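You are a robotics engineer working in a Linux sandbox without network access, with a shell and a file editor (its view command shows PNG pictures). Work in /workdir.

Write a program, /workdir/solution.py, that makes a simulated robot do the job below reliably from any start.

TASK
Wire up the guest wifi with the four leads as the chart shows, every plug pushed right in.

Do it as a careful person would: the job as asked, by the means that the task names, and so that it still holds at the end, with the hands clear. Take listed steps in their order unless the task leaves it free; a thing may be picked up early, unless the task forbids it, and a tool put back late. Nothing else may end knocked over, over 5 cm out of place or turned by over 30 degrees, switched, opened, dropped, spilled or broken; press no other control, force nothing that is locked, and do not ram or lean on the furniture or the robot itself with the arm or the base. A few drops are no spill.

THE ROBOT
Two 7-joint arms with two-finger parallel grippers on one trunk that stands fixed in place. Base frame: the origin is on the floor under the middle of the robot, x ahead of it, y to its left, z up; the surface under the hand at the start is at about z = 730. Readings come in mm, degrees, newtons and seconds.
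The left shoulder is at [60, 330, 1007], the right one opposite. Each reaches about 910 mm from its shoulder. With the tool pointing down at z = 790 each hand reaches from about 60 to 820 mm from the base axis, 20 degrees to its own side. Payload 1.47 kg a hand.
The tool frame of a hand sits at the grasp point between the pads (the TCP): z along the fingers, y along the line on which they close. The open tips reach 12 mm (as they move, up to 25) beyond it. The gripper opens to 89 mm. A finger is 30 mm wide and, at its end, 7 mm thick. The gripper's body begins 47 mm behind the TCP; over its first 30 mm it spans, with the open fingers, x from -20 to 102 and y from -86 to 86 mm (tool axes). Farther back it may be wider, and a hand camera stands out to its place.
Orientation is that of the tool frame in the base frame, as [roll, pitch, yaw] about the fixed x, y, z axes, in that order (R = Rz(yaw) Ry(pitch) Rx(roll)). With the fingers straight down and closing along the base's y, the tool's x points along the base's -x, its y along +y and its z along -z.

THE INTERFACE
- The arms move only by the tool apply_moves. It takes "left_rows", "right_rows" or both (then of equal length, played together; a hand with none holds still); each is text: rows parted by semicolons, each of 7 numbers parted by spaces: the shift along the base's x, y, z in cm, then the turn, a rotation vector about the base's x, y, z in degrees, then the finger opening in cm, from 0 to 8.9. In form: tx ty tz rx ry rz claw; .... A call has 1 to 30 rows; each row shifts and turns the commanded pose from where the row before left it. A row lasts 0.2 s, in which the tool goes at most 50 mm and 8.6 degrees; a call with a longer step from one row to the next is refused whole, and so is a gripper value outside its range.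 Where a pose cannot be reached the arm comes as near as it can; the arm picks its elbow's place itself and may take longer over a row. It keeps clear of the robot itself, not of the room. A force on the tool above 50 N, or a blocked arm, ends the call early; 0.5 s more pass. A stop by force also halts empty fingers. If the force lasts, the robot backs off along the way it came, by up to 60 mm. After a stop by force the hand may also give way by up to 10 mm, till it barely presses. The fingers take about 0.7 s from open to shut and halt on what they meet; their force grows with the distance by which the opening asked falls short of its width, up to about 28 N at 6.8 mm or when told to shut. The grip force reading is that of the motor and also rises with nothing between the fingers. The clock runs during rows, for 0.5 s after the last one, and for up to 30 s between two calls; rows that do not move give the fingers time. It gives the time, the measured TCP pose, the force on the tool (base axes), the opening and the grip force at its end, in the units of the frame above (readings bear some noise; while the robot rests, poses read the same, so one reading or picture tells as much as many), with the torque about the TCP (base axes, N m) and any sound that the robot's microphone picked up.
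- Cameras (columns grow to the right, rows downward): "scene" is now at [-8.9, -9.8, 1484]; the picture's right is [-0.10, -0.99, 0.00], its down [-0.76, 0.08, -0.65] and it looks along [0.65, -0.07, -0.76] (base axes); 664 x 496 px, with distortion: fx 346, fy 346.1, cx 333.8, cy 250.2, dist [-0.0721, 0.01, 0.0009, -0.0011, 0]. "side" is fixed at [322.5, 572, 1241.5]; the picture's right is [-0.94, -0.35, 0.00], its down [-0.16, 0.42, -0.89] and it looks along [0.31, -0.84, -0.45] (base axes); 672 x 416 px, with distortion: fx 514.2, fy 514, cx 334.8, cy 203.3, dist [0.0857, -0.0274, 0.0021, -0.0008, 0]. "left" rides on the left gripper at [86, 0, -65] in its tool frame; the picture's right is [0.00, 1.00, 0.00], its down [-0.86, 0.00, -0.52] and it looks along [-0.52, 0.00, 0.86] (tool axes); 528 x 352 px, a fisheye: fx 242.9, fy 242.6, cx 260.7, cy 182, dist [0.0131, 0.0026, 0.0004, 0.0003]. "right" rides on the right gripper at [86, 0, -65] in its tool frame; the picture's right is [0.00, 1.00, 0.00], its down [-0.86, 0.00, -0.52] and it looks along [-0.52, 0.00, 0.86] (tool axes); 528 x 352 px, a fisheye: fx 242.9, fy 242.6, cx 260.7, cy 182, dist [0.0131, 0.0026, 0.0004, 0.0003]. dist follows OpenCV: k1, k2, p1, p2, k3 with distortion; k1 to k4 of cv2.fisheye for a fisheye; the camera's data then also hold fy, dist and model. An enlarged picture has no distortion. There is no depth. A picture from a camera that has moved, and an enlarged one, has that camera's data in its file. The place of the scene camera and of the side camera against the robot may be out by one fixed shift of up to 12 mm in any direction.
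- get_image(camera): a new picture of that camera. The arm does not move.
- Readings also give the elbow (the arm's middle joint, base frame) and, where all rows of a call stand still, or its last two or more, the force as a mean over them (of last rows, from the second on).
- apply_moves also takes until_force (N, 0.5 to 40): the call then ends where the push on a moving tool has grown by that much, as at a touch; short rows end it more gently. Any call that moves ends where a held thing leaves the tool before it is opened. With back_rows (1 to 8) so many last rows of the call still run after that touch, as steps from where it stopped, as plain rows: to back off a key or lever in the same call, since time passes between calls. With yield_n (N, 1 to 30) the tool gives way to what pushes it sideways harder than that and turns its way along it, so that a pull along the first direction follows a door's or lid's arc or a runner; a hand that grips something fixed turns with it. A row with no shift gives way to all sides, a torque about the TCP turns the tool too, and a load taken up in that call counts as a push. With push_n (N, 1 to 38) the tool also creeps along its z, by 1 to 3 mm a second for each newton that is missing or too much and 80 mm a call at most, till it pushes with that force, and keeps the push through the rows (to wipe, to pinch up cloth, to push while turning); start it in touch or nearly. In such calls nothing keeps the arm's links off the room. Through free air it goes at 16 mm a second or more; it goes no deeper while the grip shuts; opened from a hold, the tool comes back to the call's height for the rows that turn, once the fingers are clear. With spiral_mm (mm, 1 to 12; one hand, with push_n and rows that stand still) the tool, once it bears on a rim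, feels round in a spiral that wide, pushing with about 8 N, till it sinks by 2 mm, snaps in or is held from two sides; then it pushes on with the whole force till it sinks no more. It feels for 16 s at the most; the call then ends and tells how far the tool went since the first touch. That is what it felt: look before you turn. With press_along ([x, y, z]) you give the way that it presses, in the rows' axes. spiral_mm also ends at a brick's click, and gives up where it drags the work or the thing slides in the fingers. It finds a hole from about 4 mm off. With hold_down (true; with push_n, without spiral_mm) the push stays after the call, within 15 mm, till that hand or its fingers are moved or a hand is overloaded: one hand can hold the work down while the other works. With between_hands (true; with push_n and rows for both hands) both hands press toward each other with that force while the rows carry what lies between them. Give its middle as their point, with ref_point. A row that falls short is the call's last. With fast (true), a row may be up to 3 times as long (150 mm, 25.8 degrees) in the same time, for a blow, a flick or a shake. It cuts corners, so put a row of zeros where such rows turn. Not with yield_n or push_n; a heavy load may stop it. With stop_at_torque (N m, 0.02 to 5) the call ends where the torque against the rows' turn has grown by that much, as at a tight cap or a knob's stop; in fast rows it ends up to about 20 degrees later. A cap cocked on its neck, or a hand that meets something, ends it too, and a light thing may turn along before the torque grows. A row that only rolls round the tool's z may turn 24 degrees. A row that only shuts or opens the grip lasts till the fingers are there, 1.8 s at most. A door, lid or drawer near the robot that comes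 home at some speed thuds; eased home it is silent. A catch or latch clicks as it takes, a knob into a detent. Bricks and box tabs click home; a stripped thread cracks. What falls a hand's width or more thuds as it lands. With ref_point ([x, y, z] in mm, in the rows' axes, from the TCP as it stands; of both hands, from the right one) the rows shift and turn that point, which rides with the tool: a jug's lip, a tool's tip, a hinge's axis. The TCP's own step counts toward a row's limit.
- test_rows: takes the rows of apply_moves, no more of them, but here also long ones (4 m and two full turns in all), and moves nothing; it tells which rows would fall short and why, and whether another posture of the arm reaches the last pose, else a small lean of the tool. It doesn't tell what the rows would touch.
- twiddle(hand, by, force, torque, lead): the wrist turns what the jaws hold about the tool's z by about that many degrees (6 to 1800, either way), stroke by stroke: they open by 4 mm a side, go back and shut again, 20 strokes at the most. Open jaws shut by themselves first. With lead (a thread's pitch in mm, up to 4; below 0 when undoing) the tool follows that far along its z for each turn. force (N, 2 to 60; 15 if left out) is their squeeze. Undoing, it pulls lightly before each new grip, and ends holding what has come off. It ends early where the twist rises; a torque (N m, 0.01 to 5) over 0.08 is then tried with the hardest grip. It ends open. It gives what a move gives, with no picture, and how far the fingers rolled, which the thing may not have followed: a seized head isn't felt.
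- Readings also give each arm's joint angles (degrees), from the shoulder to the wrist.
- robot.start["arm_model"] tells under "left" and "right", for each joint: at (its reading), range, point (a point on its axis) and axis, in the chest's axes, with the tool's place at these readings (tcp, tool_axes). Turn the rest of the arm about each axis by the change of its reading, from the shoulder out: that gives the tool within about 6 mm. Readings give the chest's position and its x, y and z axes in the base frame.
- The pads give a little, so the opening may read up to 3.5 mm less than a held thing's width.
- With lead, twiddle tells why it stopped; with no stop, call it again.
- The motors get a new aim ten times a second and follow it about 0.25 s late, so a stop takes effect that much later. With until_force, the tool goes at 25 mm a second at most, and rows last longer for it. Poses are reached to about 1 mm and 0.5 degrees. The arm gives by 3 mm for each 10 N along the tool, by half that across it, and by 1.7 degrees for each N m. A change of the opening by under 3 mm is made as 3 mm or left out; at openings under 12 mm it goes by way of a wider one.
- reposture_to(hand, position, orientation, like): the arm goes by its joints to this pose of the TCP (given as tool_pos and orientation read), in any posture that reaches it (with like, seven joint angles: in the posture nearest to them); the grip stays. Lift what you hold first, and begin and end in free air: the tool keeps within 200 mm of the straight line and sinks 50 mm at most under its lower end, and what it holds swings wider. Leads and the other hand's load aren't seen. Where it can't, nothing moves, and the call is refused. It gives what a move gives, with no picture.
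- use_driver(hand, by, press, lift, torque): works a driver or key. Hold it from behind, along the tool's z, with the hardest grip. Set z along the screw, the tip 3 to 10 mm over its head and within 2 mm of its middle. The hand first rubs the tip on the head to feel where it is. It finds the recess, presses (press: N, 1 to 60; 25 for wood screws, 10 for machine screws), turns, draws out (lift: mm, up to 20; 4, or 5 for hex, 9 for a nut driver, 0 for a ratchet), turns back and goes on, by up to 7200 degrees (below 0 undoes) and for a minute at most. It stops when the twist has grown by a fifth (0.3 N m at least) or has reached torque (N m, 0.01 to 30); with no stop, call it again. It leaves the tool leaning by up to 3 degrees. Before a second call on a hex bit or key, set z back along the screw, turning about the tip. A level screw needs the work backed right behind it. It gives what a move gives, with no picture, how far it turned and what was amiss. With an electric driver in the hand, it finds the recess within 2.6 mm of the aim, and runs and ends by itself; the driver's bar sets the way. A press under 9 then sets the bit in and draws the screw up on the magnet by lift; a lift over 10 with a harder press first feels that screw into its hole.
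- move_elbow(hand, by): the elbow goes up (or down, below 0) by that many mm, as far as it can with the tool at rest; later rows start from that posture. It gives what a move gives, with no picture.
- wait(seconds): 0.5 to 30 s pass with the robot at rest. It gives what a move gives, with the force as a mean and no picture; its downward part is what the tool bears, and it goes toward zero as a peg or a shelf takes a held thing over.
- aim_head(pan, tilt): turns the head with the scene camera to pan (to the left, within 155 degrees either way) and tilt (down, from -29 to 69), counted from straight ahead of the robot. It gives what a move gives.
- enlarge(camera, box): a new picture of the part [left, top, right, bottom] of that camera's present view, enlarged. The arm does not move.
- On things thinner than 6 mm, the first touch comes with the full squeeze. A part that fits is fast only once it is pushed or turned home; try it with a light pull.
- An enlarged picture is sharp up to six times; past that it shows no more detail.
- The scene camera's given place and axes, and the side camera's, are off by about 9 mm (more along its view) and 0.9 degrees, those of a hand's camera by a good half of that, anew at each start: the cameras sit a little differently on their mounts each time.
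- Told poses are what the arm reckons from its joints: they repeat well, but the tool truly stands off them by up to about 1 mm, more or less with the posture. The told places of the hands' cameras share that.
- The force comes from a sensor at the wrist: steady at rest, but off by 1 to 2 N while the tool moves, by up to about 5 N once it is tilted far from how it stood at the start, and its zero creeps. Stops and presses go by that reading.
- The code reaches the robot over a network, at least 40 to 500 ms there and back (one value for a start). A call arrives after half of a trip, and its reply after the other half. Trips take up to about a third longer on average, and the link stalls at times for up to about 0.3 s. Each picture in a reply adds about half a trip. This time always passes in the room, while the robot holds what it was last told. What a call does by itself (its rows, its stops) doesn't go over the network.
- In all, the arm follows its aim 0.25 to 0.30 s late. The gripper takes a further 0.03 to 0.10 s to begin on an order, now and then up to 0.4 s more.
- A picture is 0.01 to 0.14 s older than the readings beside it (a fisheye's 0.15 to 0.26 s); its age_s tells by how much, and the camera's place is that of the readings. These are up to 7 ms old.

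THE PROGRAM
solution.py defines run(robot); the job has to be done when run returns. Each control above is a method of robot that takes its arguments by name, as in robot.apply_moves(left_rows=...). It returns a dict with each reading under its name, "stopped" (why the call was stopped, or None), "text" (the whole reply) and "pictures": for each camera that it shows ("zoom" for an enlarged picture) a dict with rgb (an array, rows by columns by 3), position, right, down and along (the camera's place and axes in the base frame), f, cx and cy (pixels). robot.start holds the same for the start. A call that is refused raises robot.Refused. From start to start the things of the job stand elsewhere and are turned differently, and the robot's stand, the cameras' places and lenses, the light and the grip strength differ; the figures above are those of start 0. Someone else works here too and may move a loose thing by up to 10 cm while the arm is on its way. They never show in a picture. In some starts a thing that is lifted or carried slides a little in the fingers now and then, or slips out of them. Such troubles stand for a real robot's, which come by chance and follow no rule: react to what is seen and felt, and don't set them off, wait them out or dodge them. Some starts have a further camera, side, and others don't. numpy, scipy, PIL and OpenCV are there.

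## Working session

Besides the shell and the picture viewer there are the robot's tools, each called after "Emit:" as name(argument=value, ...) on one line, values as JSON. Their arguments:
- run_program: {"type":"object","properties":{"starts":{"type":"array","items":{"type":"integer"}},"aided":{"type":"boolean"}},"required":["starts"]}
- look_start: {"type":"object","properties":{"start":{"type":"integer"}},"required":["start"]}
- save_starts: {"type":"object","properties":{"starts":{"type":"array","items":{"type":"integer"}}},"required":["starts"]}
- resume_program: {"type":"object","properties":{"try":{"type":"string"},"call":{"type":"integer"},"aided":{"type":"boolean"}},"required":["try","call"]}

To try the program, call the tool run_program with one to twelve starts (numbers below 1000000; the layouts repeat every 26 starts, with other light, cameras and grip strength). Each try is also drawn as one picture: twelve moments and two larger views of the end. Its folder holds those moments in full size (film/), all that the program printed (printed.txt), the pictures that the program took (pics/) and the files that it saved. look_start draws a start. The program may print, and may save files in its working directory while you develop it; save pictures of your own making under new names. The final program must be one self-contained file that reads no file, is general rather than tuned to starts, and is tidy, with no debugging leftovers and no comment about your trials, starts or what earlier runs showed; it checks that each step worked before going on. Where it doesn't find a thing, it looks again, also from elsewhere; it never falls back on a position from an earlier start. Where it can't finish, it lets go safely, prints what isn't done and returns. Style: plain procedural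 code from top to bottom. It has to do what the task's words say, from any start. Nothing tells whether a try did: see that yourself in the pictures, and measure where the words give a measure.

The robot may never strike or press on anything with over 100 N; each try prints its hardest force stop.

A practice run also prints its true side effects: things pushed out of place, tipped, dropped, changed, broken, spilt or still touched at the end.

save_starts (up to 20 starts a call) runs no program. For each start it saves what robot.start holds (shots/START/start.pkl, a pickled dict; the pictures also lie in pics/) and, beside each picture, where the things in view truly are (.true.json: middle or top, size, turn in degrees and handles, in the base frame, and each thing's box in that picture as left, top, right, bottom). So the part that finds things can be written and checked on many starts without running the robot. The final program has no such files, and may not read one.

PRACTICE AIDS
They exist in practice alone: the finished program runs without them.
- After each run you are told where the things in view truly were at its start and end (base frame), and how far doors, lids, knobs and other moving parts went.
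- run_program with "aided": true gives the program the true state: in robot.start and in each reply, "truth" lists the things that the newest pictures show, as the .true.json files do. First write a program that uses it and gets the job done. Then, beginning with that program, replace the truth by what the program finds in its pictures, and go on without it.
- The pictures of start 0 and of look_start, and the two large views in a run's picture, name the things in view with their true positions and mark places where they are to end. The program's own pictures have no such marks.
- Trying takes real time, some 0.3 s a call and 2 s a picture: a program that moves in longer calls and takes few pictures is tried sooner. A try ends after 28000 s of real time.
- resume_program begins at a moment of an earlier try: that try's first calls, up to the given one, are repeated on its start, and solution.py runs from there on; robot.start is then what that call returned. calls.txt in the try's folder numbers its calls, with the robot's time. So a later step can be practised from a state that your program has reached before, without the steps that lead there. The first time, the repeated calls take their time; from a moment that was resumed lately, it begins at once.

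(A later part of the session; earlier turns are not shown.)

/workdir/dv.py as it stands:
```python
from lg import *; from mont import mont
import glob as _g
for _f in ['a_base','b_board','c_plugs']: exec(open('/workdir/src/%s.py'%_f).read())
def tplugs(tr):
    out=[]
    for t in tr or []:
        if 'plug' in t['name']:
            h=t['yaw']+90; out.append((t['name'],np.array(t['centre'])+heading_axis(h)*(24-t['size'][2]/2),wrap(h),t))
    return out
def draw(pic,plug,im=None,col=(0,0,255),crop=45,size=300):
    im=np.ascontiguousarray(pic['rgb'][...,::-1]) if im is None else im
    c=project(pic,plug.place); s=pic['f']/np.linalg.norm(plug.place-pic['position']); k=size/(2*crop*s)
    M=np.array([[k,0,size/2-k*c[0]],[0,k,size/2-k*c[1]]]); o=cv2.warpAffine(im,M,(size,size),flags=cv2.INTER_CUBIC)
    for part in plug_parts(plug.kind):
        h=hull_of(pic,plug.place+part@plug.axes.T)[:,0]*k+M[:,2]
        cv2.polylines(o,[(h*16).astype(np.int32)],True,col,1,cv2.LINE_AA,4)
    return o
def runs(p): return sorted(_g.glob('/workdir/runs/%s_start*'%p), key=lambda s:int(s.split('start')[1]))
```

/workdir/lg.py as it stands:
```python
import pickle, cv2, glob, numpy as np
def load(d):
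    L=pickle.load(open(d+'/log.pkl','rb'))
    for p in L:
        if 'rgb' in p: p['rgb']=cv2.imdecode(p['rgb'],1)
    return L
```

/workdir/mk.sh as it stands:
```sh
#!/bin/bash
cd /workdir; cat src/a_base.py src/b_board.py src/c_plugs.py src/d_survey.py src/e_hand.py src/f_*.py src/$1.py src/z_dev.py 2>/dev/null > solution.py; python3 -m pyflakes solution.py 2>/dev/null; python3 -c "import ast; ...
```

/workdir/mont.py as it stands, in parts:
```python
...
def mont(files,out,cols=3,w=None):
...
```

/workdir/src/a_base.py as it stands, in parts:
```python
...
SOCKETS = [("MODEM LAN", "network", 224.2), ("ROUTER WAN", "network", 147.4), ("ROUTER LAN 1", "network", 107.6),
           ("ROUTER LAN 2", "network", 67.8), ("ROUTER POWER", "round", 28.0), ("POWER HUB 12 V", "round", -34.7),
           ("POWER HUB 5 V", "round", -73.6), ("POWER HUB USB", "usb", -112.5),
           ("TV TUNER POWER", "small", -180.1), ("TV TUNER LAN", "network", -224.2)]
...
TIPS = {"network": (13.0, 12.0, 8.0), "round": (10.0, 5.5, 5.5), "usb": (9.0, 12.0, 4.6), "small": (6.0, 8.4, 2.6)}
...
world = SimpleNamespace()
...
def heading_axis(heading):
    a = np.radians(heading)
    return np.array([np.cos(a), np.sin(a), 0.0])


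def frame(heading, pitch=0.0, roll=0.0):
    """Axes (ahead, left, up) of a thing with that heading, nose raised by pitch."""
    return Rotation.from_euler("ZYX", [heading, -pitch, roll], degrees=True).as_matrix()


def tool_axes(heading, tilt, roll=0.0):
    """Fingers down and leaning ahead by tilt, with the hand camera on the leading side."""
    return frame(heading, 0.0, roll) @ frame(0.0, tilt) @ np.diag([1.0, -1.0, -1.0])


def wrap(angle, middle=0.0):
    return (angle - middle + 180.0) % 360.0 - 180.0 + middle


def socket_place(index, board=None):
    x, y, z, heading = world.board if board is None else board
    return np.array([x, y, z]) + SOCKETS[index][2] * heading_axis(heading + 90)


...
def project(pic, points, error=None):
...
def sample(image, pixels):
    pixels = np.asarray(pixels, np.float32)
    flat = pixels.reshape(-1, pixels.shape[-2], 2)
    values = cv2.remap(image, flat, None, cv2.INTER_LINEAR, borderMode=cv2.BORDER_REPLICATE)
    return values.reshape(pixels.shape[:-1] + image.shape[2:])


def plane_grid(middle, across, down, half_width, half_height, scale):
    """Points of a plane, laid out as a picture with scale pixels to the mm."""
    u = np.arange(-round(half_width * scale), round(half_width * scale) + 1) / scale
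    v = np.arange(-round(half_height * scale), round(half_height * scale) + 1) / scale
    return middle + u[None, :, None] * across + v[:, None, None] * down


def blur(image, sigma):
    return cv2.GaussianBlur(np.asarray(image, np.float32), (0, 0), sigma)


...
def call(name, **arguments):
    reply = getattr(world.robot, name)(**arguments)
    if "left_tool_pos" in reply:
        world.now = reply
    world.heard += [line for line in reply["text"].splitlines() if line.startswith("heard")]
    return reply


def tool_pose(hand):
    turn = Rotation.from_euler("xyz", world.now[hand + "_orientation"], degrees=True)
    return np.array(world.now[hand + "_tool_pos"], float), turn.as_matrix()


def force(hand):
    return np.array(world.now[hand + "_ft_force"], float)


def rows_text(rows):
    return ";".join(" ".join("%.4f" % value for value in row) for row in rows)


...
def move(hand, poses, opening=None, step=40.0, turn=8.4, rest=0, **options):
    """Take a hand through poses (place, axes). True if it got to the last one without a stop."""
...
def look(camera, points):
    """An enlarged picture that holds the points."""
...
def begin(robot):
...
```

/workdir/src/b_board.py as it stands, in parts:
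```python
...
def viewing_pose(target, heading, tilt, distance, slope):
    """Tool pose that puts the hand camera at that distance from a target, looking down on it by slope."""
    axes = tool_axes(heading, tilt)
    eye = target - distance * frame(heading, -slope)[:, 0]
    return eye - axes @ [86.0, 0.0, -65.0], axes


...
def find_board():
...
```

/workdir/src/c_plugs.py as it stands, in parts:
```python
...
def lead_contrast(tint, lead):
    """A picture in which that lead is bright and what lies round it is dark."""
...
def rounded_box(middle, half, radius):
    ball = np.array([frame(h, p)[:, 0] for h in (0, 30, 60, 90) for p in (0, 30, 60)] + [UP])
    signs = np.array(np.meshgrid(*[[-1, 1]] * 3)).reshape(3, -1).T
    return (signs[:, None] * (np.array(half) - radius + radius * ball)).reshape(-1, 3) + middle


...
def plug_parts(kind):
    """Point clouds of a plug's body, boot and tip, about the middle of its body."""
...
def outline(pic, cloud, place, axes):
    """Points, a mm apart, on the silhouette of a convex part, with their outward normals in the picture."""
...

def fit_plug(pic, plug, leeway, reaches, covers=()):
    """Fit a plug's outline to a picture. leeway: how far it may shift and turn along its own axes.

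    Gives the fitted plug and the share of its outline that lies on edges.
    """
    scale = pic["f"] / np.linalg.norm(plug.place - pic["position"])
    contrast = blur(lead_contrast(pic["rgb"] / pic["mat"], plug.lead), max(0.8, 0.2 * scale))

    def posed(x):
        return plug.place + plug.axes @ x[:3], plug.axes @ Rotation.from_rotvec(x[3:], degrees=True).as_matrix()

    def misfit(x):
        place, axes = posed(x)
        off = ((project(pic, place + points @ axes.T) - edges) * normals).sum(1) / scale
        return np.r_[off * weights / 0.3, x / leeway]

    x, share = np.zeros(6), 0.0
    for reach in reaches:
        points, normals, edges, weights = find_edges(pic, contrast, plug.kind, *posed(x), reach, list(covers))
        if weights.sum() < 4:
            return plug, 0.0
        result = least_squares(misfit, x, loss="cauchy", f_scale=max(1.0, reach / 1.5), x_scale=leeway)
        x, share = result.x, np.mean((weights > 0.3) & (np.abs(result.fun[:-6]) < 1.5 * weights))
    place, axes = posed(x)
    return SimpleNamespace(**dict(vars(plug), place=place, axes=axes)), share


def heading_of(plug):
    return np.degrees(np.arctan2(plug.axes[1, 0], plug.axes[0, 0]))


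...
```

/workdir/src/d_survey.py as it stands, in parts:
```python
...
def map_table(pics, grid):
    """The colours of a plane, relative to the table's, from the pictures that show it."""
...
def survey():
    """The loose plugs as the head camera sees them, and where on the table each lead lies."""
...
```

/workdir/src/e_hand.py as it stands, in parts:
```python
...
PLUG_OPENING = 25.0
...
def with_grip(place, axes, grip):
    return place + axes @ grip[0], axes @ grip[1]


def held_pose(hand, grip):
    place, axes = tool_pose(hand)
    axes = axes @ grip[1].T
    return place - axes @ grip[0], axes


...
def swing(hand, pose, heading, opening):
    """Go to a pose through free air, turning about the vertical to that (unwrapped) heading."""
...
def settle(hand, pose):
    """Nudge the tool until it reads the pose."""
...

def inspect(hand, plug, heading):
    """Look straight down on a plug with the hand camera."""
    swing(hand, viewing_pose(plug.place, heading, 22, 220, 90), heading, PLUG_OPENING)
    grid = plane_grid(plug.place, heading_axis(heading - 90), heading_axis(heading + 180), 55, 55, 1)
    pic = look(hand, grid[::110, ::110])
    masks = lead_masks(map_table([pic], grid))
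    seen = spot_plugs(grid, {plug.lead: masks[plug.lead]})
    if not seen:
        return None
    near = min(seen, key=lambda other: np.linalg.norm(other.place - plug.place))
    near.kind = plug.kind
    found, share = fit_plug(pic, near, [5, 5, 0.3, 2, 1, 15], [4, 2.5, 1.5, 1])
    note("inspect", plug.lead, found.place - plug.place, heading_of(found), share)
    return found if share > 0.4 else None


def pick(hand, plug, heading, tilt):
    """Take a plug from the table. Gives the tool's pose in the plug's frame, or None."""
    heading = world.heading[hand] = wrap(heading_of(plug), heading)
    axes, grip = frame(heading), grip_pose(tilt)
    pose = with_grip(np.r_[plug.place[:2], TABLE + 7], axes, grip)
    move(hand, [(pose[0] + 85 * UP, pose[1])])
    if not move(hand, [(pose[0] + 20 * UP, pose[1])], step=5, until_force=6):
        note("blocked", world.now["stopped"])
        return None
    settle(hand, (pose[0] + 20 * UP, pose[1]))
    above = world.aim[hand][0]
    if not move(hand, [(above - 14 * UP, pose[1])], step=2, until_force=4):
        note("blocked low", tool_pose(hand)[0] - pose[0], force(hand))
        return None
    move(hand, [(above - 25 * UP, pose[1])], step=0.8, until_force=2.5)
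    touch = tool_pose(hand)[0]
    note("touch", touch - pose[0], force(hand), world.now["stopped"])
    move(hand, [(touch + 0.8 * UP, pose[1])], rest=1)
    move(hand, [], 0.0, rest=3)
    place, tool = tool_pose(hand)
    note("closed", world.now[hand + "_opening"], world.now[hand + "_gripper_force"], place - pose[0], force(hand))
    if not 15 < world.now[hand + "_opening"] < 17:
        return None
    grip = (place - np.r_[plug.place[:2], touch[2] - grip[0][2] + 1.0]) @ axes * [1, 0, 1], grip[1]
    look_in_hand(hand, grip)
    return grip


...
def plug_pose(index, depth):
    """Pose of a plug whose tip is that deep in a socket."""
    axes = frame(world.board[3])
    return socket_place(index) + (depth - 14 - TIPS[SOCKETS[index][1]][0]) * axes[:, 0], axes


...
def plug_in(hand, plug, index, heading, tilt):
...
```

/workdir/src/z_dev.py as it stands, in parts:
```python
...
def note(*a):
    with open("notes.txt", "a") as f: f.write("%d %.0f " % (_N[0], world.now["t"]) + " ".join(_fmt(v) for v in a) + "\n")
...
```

```bash
cd /workdir && cat > t3.py <<'EOF'
from dv import *
import sys
ims=[]
for d in runs('012')[:2]:
    L=load(d)
    for p in L:
        if 'inspect' in p['tags']: 
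            im=p['rgb'][...,::-1].copy(); cv2.putText(im,str(p['n']),(5,30),0,1,(0,0,255),2); ims.append(im)
mont(ims[:24],'v/a.png',8,220)
ims=[]
for d in runs('012')[:2]:
    L=load(d)
    for p in L:
        if 'look_in_hand' in p['tags']: 
            im=p['rgb'][...,::-1].copy(); cv2.putText(im,str(p['n']),(5,30),0,1,(0,0,255),2); ims.append(im)
mont(ims[:24],'v/b.png',6,290)
EOF
python3 t3.py; grep -h "^27 " runs/012_start1/notes.txt
```

```text
27 49 {'stopped': None, 'text': 'left hand would fall short: row 2 (row 2: the arm is stretched; short by 59.0 mm and 0.0 degrees; no clear posture reaches the last pose from here; it does with the tool turned by [1.0, -30.0, -5.0] degrees about the base axes)', 'left hand would fall short': 'row 2 (row 2: the arm is stretched; short by 59.0 mm and 0.0 degrees; no clear posture reaches the last pose from here; it does with the tool turned by [1.0, -30.0, -5.0] degrees about the base axes)', 'truth': [{'name': 'blue lead', 'centre': [496.0, -37.0, 733.0], 'corners': [[501.0, -167.0, 737.0], [501.0, -167.0, 737.0], [489.0, 92.0, 737.0], [489.0, 92.0, 737.0]], 'top_z': 737.0}, {'name': 'blue network plug', 'centre': [488.0, 116.0, 737.0], 'size': [16.0, 14.0, 51.0], 'yaw': 3.0, 'tilt': 90, 'foot_top_z': [730.0, 744.0]}, {'name': 'blue network plug', 'centre': [503.0, -191.0, 737.0], 'size': [16.0, 14.0, 51.0], 'yaw': -174.0, 'tilt': 90, 'foot_top_z': [730.0, 744.0]}, {'name': 'black lead', 'centre': [548.0, 35.0, 733.0], 'corners': [[523.0, -88.0, 737.0], [580.0, 156.0, 737.0], [580.0, 156.0, 737.0], [523.0, -88.0, 737.0]], 'top_z': 737.0}, {'name': 'black round plug', 'centre': [588.0, 176.0, 737.0], 'size': [16.0, 14.0, 48.0], 'yaw': -20.0, 'tilt': 90, 'foot_top_z': [730.0, 744.0]}, {'name': 'black round plug', 'centre': [520.0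, -109.0, 737.0], 'size': [16.0, 14.0, 48.0], 'yaw': 173.0, 'tilt': 90, 'foot_top_z': [730.0, 744.0]}, {'name': 'white lead', 'centre': [601.0, -81.0, 733.0], 'corners': [[598.0, -206.0, 737.0], [598.0, -206.0, 737.0], [602.0, 44.0, 737.0], [602.0, 44.0, 737.0]], 'top_z': 737.0}, {'name': 'white usb plug', 'centre': [602.0, 66.0, 737.0], 'size': [16.0, 14.0, 47.0], 'yaw': -1.0, 'tilt': 90, 'foot_top_z': [730.0, 744.0]}, {'name': 'white small usb plug', 'centre': [598.0, -226.0, 737.0], 'size': [16.0, 14.0, 44.0], 'yaw': 179.0, 'tilt': 90, 'foot_top_z': [730.0, 744.0]}, {'name': 'yellow lead', 'centre': [662.0, 27.0, 733.0], 'corners': [[668.0, -183.0, 737.0], [668.0, -183.0, 737.0], [653.0, 237.0, 737.0], [653.0, 237.0, 737.0]], 'top_z': 737.0}, {'name': 'yellow network plug', 'centre': [652.0, 260.0, 737.0], 'size': [16.0, 14.0, 51.0], 'yaw': 2.0, 'tilt': 90, 'foot_top_z': [730.0, 744.0]}, {'name': 'yellow network plug', 'centre': [669.0, -207.0, 737.0], 'size': [16.0, 14.0, 51.0], 'yaw': -178.0, 'tilt': 90, 'foot_top_z': [730.0, 744.0]}, {'name': 'short red slat', 'centre': [528.0, 520.0, 740.0], 'size': [127.0, 12.0, 20.0], 'yaw': -90.0, 'tilt': 0, 'foot_top_z': [730.0, 750.0]}, {'name': 'short pale slat', 'centre': [645.0, 403.0, 740.0], 'size': [127.0, 12.0, 20.0], 'yaw': 1.0, 'tilt': 0, 'foot_top_z': [730.0, 750.0]}, {'name': 'short red slat', 'centre': [650.0, 357.0, 740.0], 'size': [127.0, 12.0, 20.0], 'yaw': 0.0, 'tilt': 0, 'foot_top_z': [730.0, 750.0]}, {'name': 'short pale slat', 'centre': [640.0, 311.0, 740.0], 'size': [127.0, 12.0, 20.0], 'yaw': -1.0, 'tilt': 0, 'foot_top_z': [730.0, 750.0]}], 'pictures': {}}
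```

View /workdir/v/a.png

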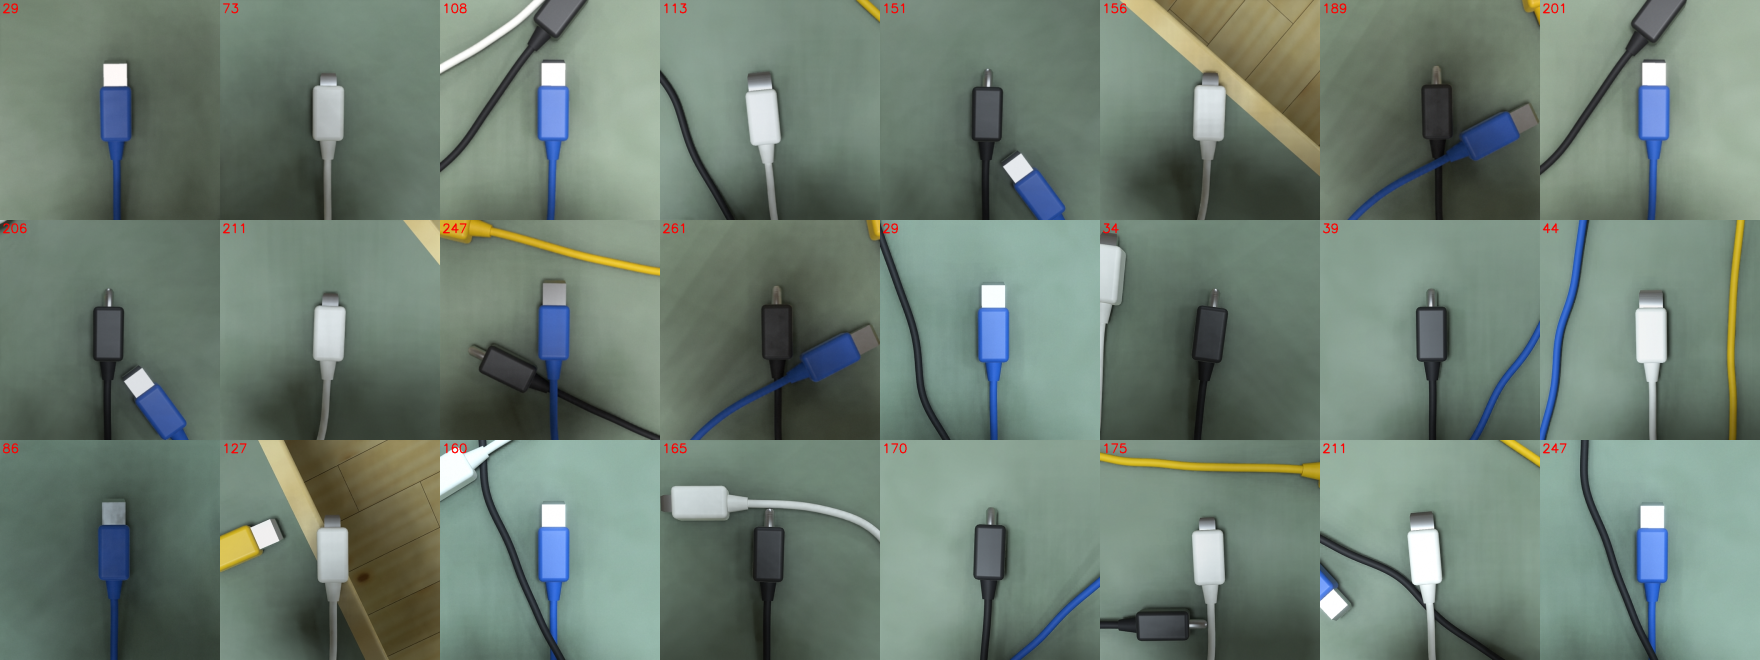

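View /workdir/v/b.png

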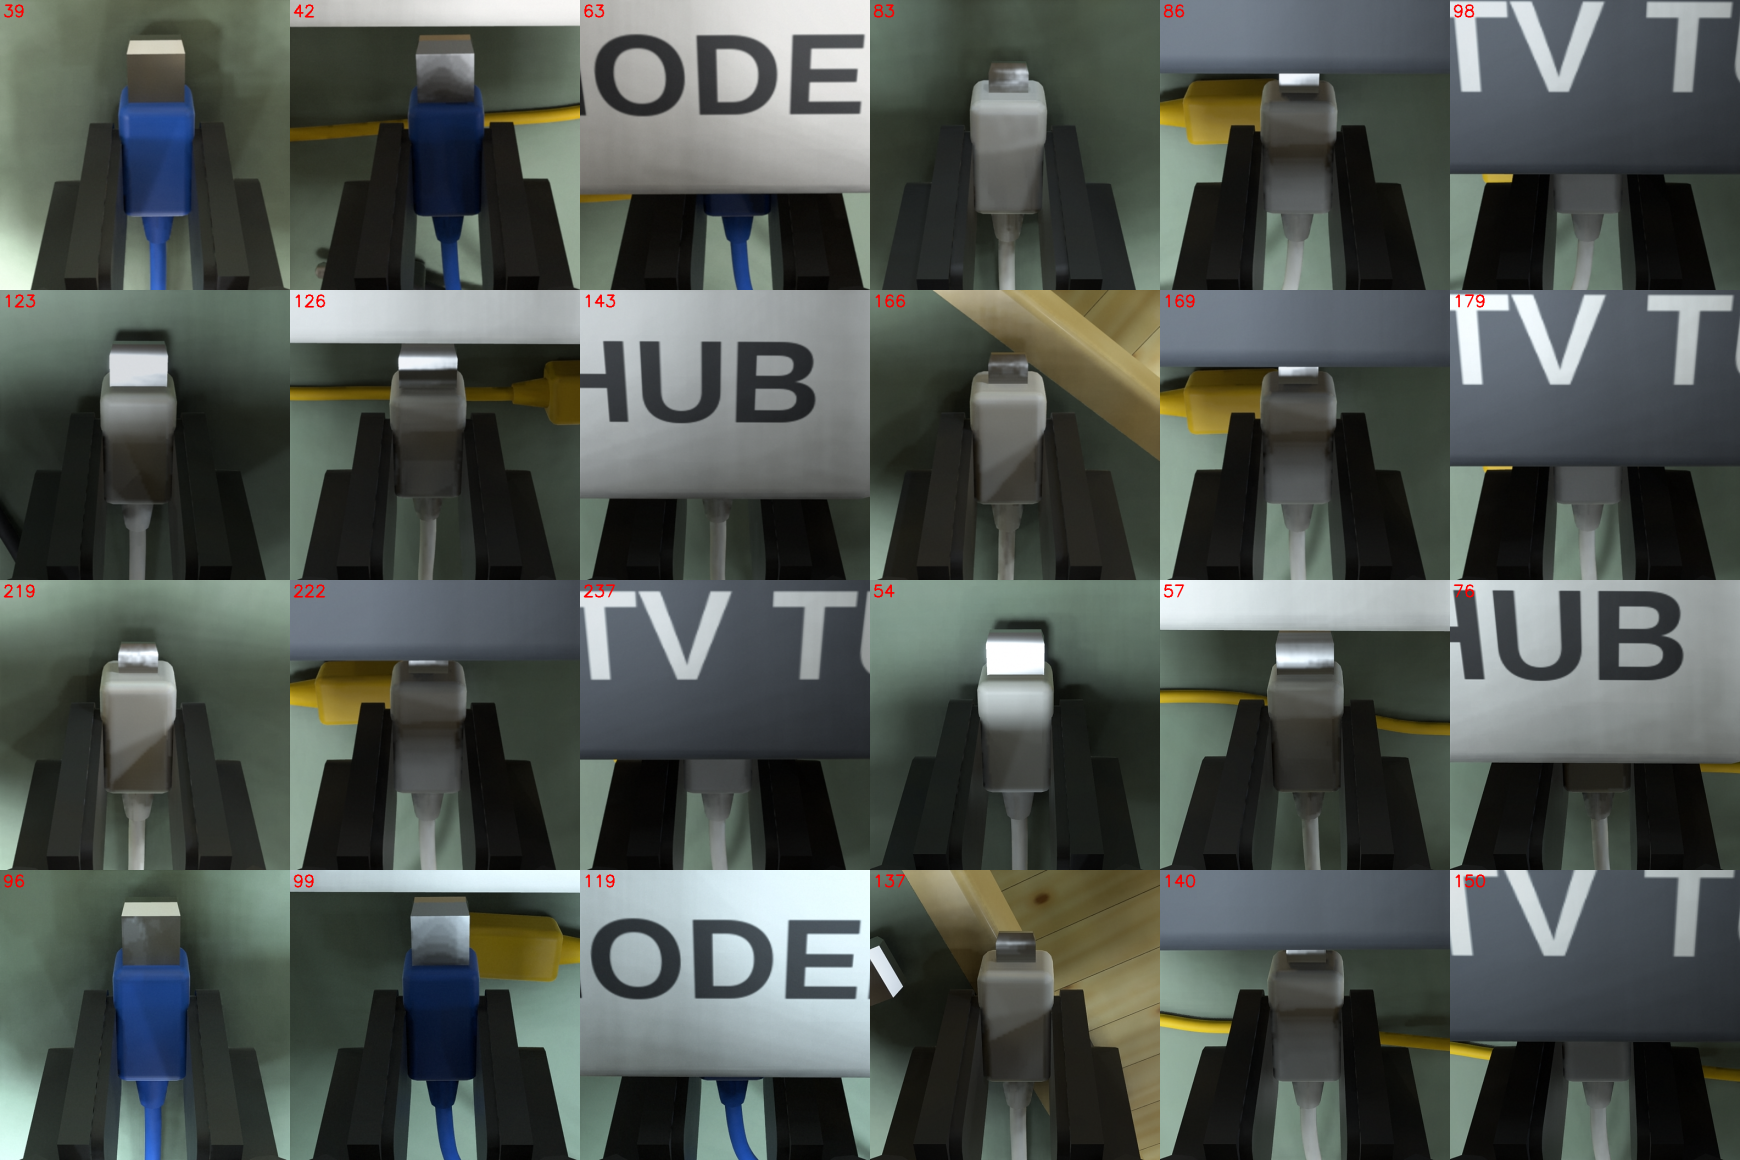

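```bash
cd /workdir && cat > pushes.py <<'EOF'
import sys,re,glob
for d in sorted(glob.glob('runs/%s_start*'%sys.argv[1]), key=lambda s:int(s.split('start')[1])):
    cur=None;out=[]
    for l in open(d+'/notes.txt'):
        w=l.split()
        if w[2]=='CHOSE': cur=[d.split('start')[1],w[3][0],w[4],w[5],[]]; out.append(cur)
        if w[2]=='push':
            v=[[float(x) for x in g.split()] for g in re.findall(r'\[(.*?)\]',l)]
            cur[4].append((v,'snap' in l))
    for c in out:
        if c[4]:
            v=c[4][-1][0]
            print(*c[:4],' '.join('%.1f@%.0f'%(x[0][0],-x[1][0]) for x,_ in c[4]),'SNAP' if c[4][-1][1] else 'no','| off',v[0][1:],'F',v[1][1:])
EOF
python3 pushes.py 012
```

```text
1 l blue 0 4.0@-0 4.0@-0 4.6@3 5.0@4 6.2@4 6.3@7 8.0@4 8.8@7 8.8@8 9.2@11 9.2@13 10.8@11 10.9@15 10.9@16 no | off [0.3, 1.0] F [1.0, 1.5]
1 r white 8 -1.8@0 -1.4@2 -0.6@4 -0.2@6 0.2@8 0.3@10 0.3@11 0.3@14 no | off [-0.0, 0.4] F [-1.1, 3.3]
1 r white 7 0.9@1 1.0@3 1.9@5 2.4@6 3.4@8 3.5@9 4.1@10 4.6@12 5.0@14 5.0@15 7.2@11 7.4@14 8.9@14 SNAP | off [-0.8, 0.5] F [-0.1, 0.6]
1 r white 8 -1.4@0 -0.8@2 -0.3@4 0.1@5 0.4@8 0.4@10 0.4@12 no | off [0.1, 0.3] F [-1.0, 3.0]
1 r white 8 -1.6@7 -1.8@-1 -0.5@3 -0.4@4 0.3@6 0.6@8 0.9@10 1.1@12 1.2@15 no | off [-0.6, 0.8] F [-1.4, 3.5]
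3 r white 7 0.6@0 0.7@2 0.8@5 0.9@6 1.0@10 2.3@9 2.6@11 2.6@13 2.9@14 2.9@16 3.1@18 4.4@17 4.4@20 4.4@22 no | off [-1.3, 1.2] F [-1.6, 2.5]
3 l blue 0 3.0@-1 3.1@2 4.6@3 5.2@4 5.2@4 6.6@4 7.4@5 8.4@7 8.8@8 9.4@10 9.4@10 11.5@9 11.4@10 13.9@9 SNAP | off [0.6, 0.4] F [0.6, 0.7]
3 r white 8 -2.4@0 -1.2@2 -1.2@4 -0.9@6 -0.7@6 -0.5@10 -0.5@13 no | off [0.1, 0.6] F [-0.9, 3.1]
3 r white 8 -0.2@0 -0.1@3 0.1@4 0.2@6 0.3@8 0.3@10 0.4@12 no | off [-0.3, 0.2] F [-0.5, 3.0]
3 r white 7 -0.3@2 -0.3@3 -0.0@5 0.0@7 0.2@8 0.8@9 1.5@11 1.6@12 1.9@14 no | off [-0.8, 0.8] F [-0.9, 1.8]
5 r white 8 -2.1@0 -0.8@2 -0.7@3 -0.3@5 0.2@7 0.4@9 0.5@10 0.7@11 0.8@13 no | off [-0.1, 0.7] F [0.3, 2.4]
5 l blue 0 2.7@0 2.6@2 3.1@4 3.9@5 5.0@4 5.1@6 6.5@7 6.6@8 7.5@9 8.5@11 8.5@12 8.6@14 8.5@16 10.8@10 no | off [1.0, 1.4] F [0.1, -1.1]
5 r white 7 0.2@-0 0.5@2 0.8@3 1.7@4 1.9@5 2.4@7 3.1@9 3.3@9 3.8@11 6.0@8 6.0@10 8.0@9 SNAP | off [0.4, 1.0] F [-0.3, -0.6]
5 r white 8 -1.5@1 -1.3@2 -0.7@4 -0.7@4 -0.3@7 0.1@9 0.6@10 0.7@13 no | off [-0.5, 0.9] F [0.5, 2.8]
5 l blue 0 1.9@0 2.5@2 2.8@3 3.2@4 4.1@5 4.1@6 6.3@4 6.9@6 6.8@8 7.3@9 7.8@10 9.0@11 9.1@12 9.1@14 no | off [1.0, 1.4] F [2.3, 1.8]
5 r white 8 -1.7@0 -1.1@3 -0.6@5 -0.6@5 -0.1@6 0.3@9 0.5@11 0.5@13 no | off [-0.6, 0.6] F [0.2, 2.6]
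10 r white 8 -0.2@-0 0.3@1 1.5@2 1.9@5 1.9@5 2.3@7 2.9@9 3.3@10 4.3@12 4.7@12 7.0@9 SNAP | off [-0.7, 0.9] F [-1.0, -0.1]
10 r white 7 -0.0@-0 0.8@2 1.7@4 2.1@5 2.7@7 2.6@7 3.1@10 4.0@11 4.4@13 4.5@13 5.3@15 5.3@17 5.4@20 9.7@11 SNAP | off [0.1, 0.8] F [0.1, -1.9]
10 l blue 0 -0.4@0 -0.4@2 -0.4@5 -0.4@7 -0.4@12 -0.4@14 no | off [-0.9, -0.4] F [3.0, 3.0]
```

```bash
cd /workdir && python3 - <<'EOF'
s=open('src/e_hand.py').read()
a=s.index('def inspect('); b=s.index('def pick(')
s=s[:a]+'''def inspect(hand, plug, heading):
    """Look straight down on a plug with the hand camera."""
    swing(hand, viewing_pose(plug.place, heading, 22, 220, 90), heading, PLUG_OPENING)
    grid = plane_grid(plug.place, heading_axis(heading - 90), heading_axis(heading + 180), 55, 55, 1)
    world.note = dict(plug=vars(plug))
    pic = look(hand, grid[::110, ::110])
    map_table([pic], grid)
    found, share = fit_plug(pic, shift_onto(pic, plug, 14), [5, 5, 0.3, 2, 1, 15], [3, 2, 1.5, 1])
    note("inspect", plug.lead, found.place - plug.place, heading_of(found), share)
    return found if share > 0.4 else None


'''+s[b:]
open('src/e_hand.py','w').write(s)
s=open('src/c_plugs.py').read()
s=s.replace('''def fit_plug(''','''def shift_onto(pic, plug, reach):
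    """Slide and turn a plug's outline over the table to where it meets the most edges."""
    scale = pic["f"] / np.linalg.norm(plug.place - pic["position"])
    contrast = blur(lead_contrast(pic["rgb"] / pic["mat"], plug.lead), 0.5 * scale)
    shifts = plane_grid(np.zeros(3), heading_axis(0), heading_axis(90), reach, reach, 1).reshape(-1, 3)
    trials = []
    for turn in range(-12, 13, 4):
        axes = frame(turn) @ plug.axes
        points, normals = map(np.concatenate, zip(*[outline(pic, part, plug.place, axes) for part in plug_parts(plug.kind)[:2]]))
        pixels = project(pic, (plug.place + shifts)[:, None] + points @ axes.T)
        drops = sample(contrast, pixels - scale * normals) - sample(contrast, pixels + scale * normals)
        scores = np.tanh(drops / 0.25).mean(1)
        trials.append((scores.max(), scores.argmax(), turn))
    _, best, turn = max(trials)
    return SimpleNamespace(**dict(vars(plug), place=plug.place + shifts[best], axes=frame(turn) @ plug.axes))


def fit_plug(''')
open('src/c_plugs.py','w').write(s)
EOF
cat > src/m_x1.py <<'EOF'


def side_view(index):
    s = socket_place(index)
    return look("left", s + rounded_box([-12, 0, 0], [24, 10, 16], 1))


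def push_in(hand, grip, index):
    length = TIPS[SOCKETS[index][1]][0]
    mouth, axes = plug_pose(index, 0)
    axs = tool_axes(112, -46); eye = socket_place(index) - 215 * frame(-68, -13)[:, 0] + [-8, 0, 0]
    pose = (eye - axs @ [86.0, 0.0, -65.0], axs)
    swing("left", (pose[0] + [0, 60, 100], axs), 112, 89.0)
    note("side", move("left", [pose], step=10, rest=2), world.now["text"].split("\n")[-1])
    front = with_grip(*plug_pose(index, -5), grip)
    move(hand, [front], rest=2)
    settle(hand, front)
    move(hand, [], rest=3)
    zero, heard = force(hand), len(world.heard)
    for k in range(20):
        felt = (force(hand) - zero) @ axes
        place, turn = held_pose(hand, grip)
        off = (place - mouth) @ axes
        note("push", off, felt, (world.aim[hand][0] - tool_pose(hand)[0]) @ axes, Rotation.from_matrix(turn).as_rotvec(degrees=True), world.heard[heard:])
        if k % 2 == 0: side_view(index)
        if any("snap" in line for line in world.heard[heard:]):
            side_view(index)
            return True
        if -felt[0] > 30 or off[0] > length + 5:
            break
        step = np.array([1.5, 0.2 * felt[1], 0.45 * felt[2]])
        aim = world.aim[hand]
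        call("apply_moves", **{hand + "_rows": rows_text([np.r_[axes @ step / 10, 0, 0, 0, 0], np.zeros(7), np.zeros(7)])})
        world.aim[hand] = (aim[0] + axes @ step, aim[1])
    return False


def run(robot):
    begin(robot)
    find_board()
    plugs = [p for p in survey() if p.lead == "white"]
    plug = min(plugs, key=lambda p: p.place[1])
    plug.kind = "small"
    print(plug_in("right", plug, 8, wrap(heading_of(plug), -90), 10))
EOF
./mk.sh m_x1
```

```text
(no output)
```

Emit:
run_program(starts=[1,3,5])

```text
start 1: the program ran to its end; ended at 135 s after 73 calls; force stops 0; side effects: none; picture: runs/013_start1/film.png
truly, at the start (base frame, mm): blue lead middle [496.0, -37.0, 733.0]; blue network plug middle [488.0, 116.0, 737.0], turned 3.0 degrees; blue network plug middle [503.0, -191.0, 737.0], turned -174.0 degrees; black lead middle [548.0, 35.0, 733.0]; black round plug middle [588.0, 176.0, 737.0], turned -20.0 degrees; black round plug middle [520.0, -109.0, 737.0], turned 173.0 degrees; white lead middle [601.0, -81.0, 733.0]; white usb plug middle [602.0, 66.0, 737.0], turned -1.0 degrees; white small usb plug middle [598.0, -226.0, 737.0], turned 179.0 degrees; yellow lead middle [662.0, 27.0, 733.0]; yellow network plug middle [652.0, 260.0, 737.0], turned 2.0 degrees; yellow network plug middle [669.0, -207.0, 737.0], turned -178.0 degrees; short pale slat middle [640.0, 311.0, 740.0], turned -1.0 degrees; short red slat middle [650.0, 357.0, 740.0], turned 0.0 degrees
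truly, at the end (base frame, mm): blue lead middle [496.0, -37.0, 733.0]; blue network plug middle [488.0, 116.0, 737.0], turned 3.0 degrees; blue network plug middle [503.0, -191.0, 737.0], turned -174.0 degrees; black lead middle [548.0, 35.0, 733.0]; black round plug middle [588.0, 176.0, 737.0], turned -20.0 degrees; black round plug middle [520.0, -109.0, 737.0], turned 173.0 degrees; white lead middle [608.0, -143.0, 751.0]; white usb plug middle [591.0, -6.0, 737.0], turned -8.0 degrees; white small usb plug middle [699.0, -224.0, 777.0], turned -90.0 degrees; yellow lead middle [662.0, 27.0, 733.0]; yellow network plug middle [652.0, 260.0, 737.0], turned 2.0 degrees; yellow network plug middle [669.0, -207.0, 737.0], turned -178.0 degrees; wiring chart middle [934.0, -40.0, 863.0], turned -90.0 degrees
True

start 3: the program ran to its end; ended at 122 s after 77 calls; force stops 0; side effects: none; picture: runs/013_start3/film.png
truly, at the start (base frame, mm): blue lead middle [518.0, 39.0, 733.0]; blue network plug middle [557.0, 187.0, 737.0], turned -15.0 degrees; blue network plug middle [475.0, -108.0, 737.0], turned 164.0 degrees; black lead middle [510.0, -62.0, 735.0]; black round plug middle [480.0, 81.0, 737.0], turned 16.0 degrees; black round plug middle [517.0, -208.0, 737.0], turned -180.0 degrees; white lead middle [575.0, -84.0, 733.0]; white usb plug middle [573.0, 62.0, 737.0], turned 0.0 degrees; white small usb plug middle [573.0, -229.0, 737.0], turned 180.0 degrees; yellow lead middle [610.0, -70.0, 733.0]; yellow network plug middle [622.0, 164.0, 737.0], turned -3.0 degrees; yellow network plug middle [594.0, -303.0, 737.0], turned 177.0 degrees; short pale slat middle [590.0, 311.0, 740.0], turned -1.0 degrees; short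 red slat middle [600.0, 357.0, 740.0], turned 0.0 degrees; short pale slat middle [595.0, 403.0, 740.0], turned 1.0 degrees
truly, at the end (base frame, mm): blue lead middle [518.0, 39.0, 733.0]; blue network plug middle [557.0, 187.0, 737.0], turned -15.0 degrees; blue network plug middle [475.0, -108.0, 737.0], turned 164.0 degrees; black lead middle [506.0, -60.0, 735.0]; black round plug middle [480.0, 84.0, 737.0], turned 17.0 degrees; black round plug middle [509.0, -206.0, 737.0], turned -180.0 degrees; white lead middle [503.0, -127.0, 742.0]; white usb plug middle [554.0, 1.0, 737.0], turned -39.0 degrees; white small usb plug middle [544.0, -250.0, 740.0], turned -131.0 degrees; yellow lead middle [610.0, -70.0, 733.0]; yellow network plug middle [622.0, 164.0, 737.0], turned -3.0 degrees; yellow network plug middle [594.0, -303.0, 737.0], turned 177.0 degrees; wiring chart middle [891.0, -16.0, 863.0], turned -89.0 degrees
False

start 5: the program ran to its end; ended at 119 s after 74 calls; force stops 0; side effects: none; picture: runs/013_start5/film.png
truly, at the start (base frame, mm): blue lead middle [483.0, -11.0, 733.0]; blue network plug middle [474.0, 142.0, 737.0], turned 3.0 degrees; blue network plug middle [489.0, -164.0, 737.0], turned -177.0 degrees; black lead middle [557.0, -134.0, 733.0]; black round plug middle [577.0, 11.0, 737.0], turned -3.0 degrees; black round plug middle [520.0, -275.0, 737.0], turned 166.0 degrees; white lead middle [549.0, -248.0, 735.0]; white usb plug middle [522.0, -105.0, 737.0], turned 16.0 degrees; white small usb plug middle [541.0, -391.0, 737.0], turned 170.0 degrees; yellow lead middle [608.0, -122.0, 733.0]; yellow network plug middle [584.0, 110.0, 737.0], turned 9.0 degrees; yellow network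 plug middle [626.0, -355.0, 737.0], turned -175.0 degrees; short pale slat middle [590.0, 211.0, 740.0], turned -1.0 degrees; short red slat middle [600.0, 257.0, 740.0], turned 0.0 degrees
truly, at the end (base frame, mm): blue lead middle [483.0, -11.0, 733.0]; blue network plug middle [474.0, 142.0, 737.0], turned 3.0 degrees; blue network plug middle [489.0, -164.0, 737.0], turned -177.0 degrees; black lead middle [557.0, -134.0, 733.0]; black round plug middle [577.0, 11.0, 737.0], turned -3.0 degrees; black round plug middle [520.0, -275.0, 737.0], turned 166.0 degrees; white lead middle [553.0, -245.0, 751.0]; white usb plug middle [520.0, -109.0, 737.0], turned 0.0 degrees; white small usb plug middle [649.0, -324.0, 777.0], turned -90.0 degrees; yellow lead middle [608.0, -122.0, 733.0]; yellow network plug middle [584.0, 110.0, 737.0], turned 9.0 degrees; yellow network plug middle [626.0, -355.0, 737.0], turned -175.0 degrees; wiring chart middle [884.0, -140.0, 863.0], turned -90.0 degrees
True
```

```bash
cd /workdir && for s in 1 3 5; do grep -E "side|push|inspect" runs/013_start$s/notes.txt | cut -c1-130; done; python3 -c "
from dv import *
ims=[]
for d in runs('013'):
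    L=[p for p in load(d) if 'side_view' in p['tags']]
    for p in (L[:1]+L[2:][::1])[:6]:
        im=p['rgb'][90:440,:,::-1].copy(); cv2.putText(im,str(p['n']),(5,30),0,1,(0,0,255),2); ims.append(im)
    while len(ims)%6: ims.append(ims[-1]*0)
mont(ims,'v/a.png',6,320)
"
```

```text
28 55 inspect white [1.3 -0.7 -1.3] -90.76 1.00
43 93 side True head pan, tilt: [-3.1, 48.0]
48 100 push [-5.5 0.1 -0.3] [0.0 0.0 0.0] [0.5 0.5 0.7] [-0.2 0.0 -0.1] ()
50 103 push [-3.9 0.2 -0.4] [0.2 -0.0 0.2] [0.4 0.4 0.8] [-0.2 0.0 -0.1] ()
51 104 push [-2.4 -0.1 -0.2] [-0.4 0.1 0.5] [0.4 0.7 0.7] [-0.2 0.0 -0.1] ()
53 107 push [-1.0 -0.1 0.5] [-1.8 -0.2 1.7] [0.5 0.7 0.2] [-0.2 0.0 -0.1] ()
54 108 push [-0.4 0.1 1.0] [-4.1 -0.1 1.9] [1.4 0.5 0.5] [-0.2 0.1 -0.1] ()
56 111 push [0.4 -0.1 1.1] [-4.7 -0.3 1.4] [2.0 0.6 1.2] [-0.2 0.3 -0.1] ()
57 112 push [0.4 -0.1 1.1] [-5.6 0.1 1.0] [3.4 0.6 1.7] [-0.2 0.5 -0.1] ()
59 115 push [0.7 -0.3 1.0] [-9.8 -0.5 2.5] [4.5 0.8 2.3] [-0.3 0.7 -0.2] ()
60 116 push [0.9 -0.3 1.1] [-11.8 -0.7 1.9] [5.8 0.7 3.3] [-0.3 0.9 -0.1] ()
62 119 push [1.1 -0.4 1.2] [-13.8 -0.8 1.1] [7.0 0.7 4.0] [-0.3 1.1 -0.0] ()
63 120 push [1.6 -0.4 1.1] [-16.1 -0.8 2.2] [7.9 0.5 4.6] [-0.3 1.3 -0.0] ()
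65 123 push [2.1 -0.5 1.2] [-17.1 -0.9 1.5] [8.9 0.4 5.4] [-0.3 1.5 -0.0] ()
66 124 push [2.2 -0.7 1.2] [-18.6 -1.0 1.3] [10.2 0.5 6.0] [-0.3 1.7 -0.0] ()
68 127 push [6.1 -0.7 1.3] [-14.7 -0.5 -0.4] [7.9 0.3 6.5] [-0.3 1.5 -0.0] (heard: snap)
28 46 inspect white [0.7 -0.6 -2.5] -89.38 1.00
43 80 side True head pan, tilt: [-2.9, 48.1]
48 86 push [-5.2 0.5 -0.2] [0.0 0.0 0.0] [0.2 -0.0 -0.2] [0.2 0.2 0.1] ()
50 88 push [-4.1 0.5 -0.4] [-0.1 0.2 0.1] [0.6 0.0 0.0] [0.2 0.2 0.1] ()
51 89 push [-2.0 0.3 -0.3] [-0.2 0.3 0.0] [0.0 0.2 -0.1] [0.2 0.2 0.1] ()
53 91 push [-1.1 0.4 -0.4] [-1.0 -0.1 0.0] [0.6 0.2 0.0] [0.2 0.2 0.1] ()
54 92 push [-0.7 0.4 -0.6] [-4.3 0.0 1.3] [1.7 0.2 0.2] [0.2 0.3 0.2] ()
56 94 push [-0.8 0.3 -0.6] [-6.9 -0.4 1.3] [3.2 0.2 0.7] [0.1 0.6 0.2] ()
57 95 push [-0.8 0.3 -0.5] [-11.4 -0.8 3.3] [4.5 0.1 1.1] [-0.0 0.9 0.4] ()
59 97 push [-0.7 0.3 -0.4] [-11.6 -0.6 1.2] [5.9 -0.0 2.5] [-0.0 1.1 0.4] ()
60 98 push [-0.8 0.3 -0.4] [-13.9 -1.0 2.2] [7.4 -0.1 3.0] [-0.1 1.3 0.4] ()
62 100 push [-0.8 0.4 -0.3] [-17.3 -0.8 2.7] [8.8 -0.4 3.8] [-0.1 1.6 0.5] ()
63 102 push [-0.8 0.4 -0.2] [-18.3 -1.2 2.0] [10.2 -0.6 4.9] [-0.1 1.8 0.5] ()
65 103 push [-0.7 0.4 -0.1] [-22.3 -1.4 2.3] [11.5 -0.8 5.6] [-0.1 2.1 0.5] ()
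66 105 push [-0.8 0.4 -0.0] [-23.5 -1.5 1.5] [13.0 -1.1 6.6] [-0.1 2.3 0.5] ()
68 106 push [-0.8 0.3 0.0] [-27.6 -1.2 3.2] [14.4 -1.3 7.2] [-0.1 2.6 0.6] ()
69 108 push [-0.6 0.1 0.2] [-27.2 -0.8 0.9] [15.6 -1.4 8.3] [-0.1 2.9 0.7] ()
71 110 push [-0.6 0.1 0.3] [-31.9 -1.5 2.8] [17.0 -1.5 8.6] [-0.2 3.1 0.7] ()
28 48 inspect white [-0.1 1.5 -2.3] -99.82 1.00
43 84 side True head pan, tilt: [-3.1, 48.0]
46 88 push [-5.1 -0.1 -0.2] [0.0 0.0 0.0] [0.1 0.6 0.4] [-0.2 0.0 -0.1] ()
48 90 push [-3.9 0.1 -0.5] [-0.1 -0.0 -0.3] [0.4 0.4 0.7] [-0.2 0.0 -0.1] ()
49 91 push [-2.8 -0.2 -0.0] [-0.1 0.3 -0.3] [0.8 0.7 0.1] [-0.2 0.0 -0.1] ()
51 93 push [-1.0 -0.4 0.8] [-1.4 0.4 1.8] [0.5 1.0 -0.9] [-0.2 -0.1 -0.1] ()
52 94 push [-1.0 -0.4 0.9] [-2.8 0.4 1.5] [1.9 1.1 -0.1] [-0.2 0.1 -0.1] ()
54 96 push [-0.0 -0.3 0.8] [-5.7 -0.4 1.5] [2.4 1.0 0.5] [-0.2 0.3 -0.2] ()
55 98 push [0.1 -0.3 0.9] [-6.6 0.2 1.7] [3.7 1.0 1.1] [-0.2 0.4 -0.1] ()
57 100 push [0.5 -0.2 1.0] [-9.0 -0.4 2.1] [4.7 0.9 1.8] [-0.2 0.7 -0.2] ()
58 101 push [0.7 -0.3 1.0] [-10.7 0.3 1.2] [5.9 0.9 2.6] [-0.2 0.9 -0.1] ()
60 103 push [1.3 -0.2 1.2] [-13.1 -0.2 2.3] [6.8 0.9 3.0] [-0.2 1.0 -0.2] ()
61 104 push [1.4 -0.2 1.2] [-15.2 -0.1 2.0] [8.1 0.8 3.9] [-0.2 1.3 -0.2] ()
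63 106 push [2.0 -0.1 1.4] [-16.9 -0.2 1.6] [8.9 0.7 4.6] [-0.2 1.5 -0.2] ()
64 108 push [2.1 0.0 1.5] [-18.6 -0.4 2.6] [10.3 0.5 5.2] [-0.2 1.6 -0.2] ()
66 110 push [3.0 0.3 1.5] [-19.1 -0.1 0.7] [10.8 0.2 6.3] [-0.2 1.9 -0.1] ()
67 111 push [2.9 0.3 1.6] [-21.0 0.5 1.4] [12.3 0.2 6.5] [-0.2 2.0 -0.0] ()
69 113 push [6.0 0.3 1.4] [-18.9 -0.1 -0.2] [10.8 0.2 7.3] [-0.2 1.9 -0.1] (heard: snap)
```

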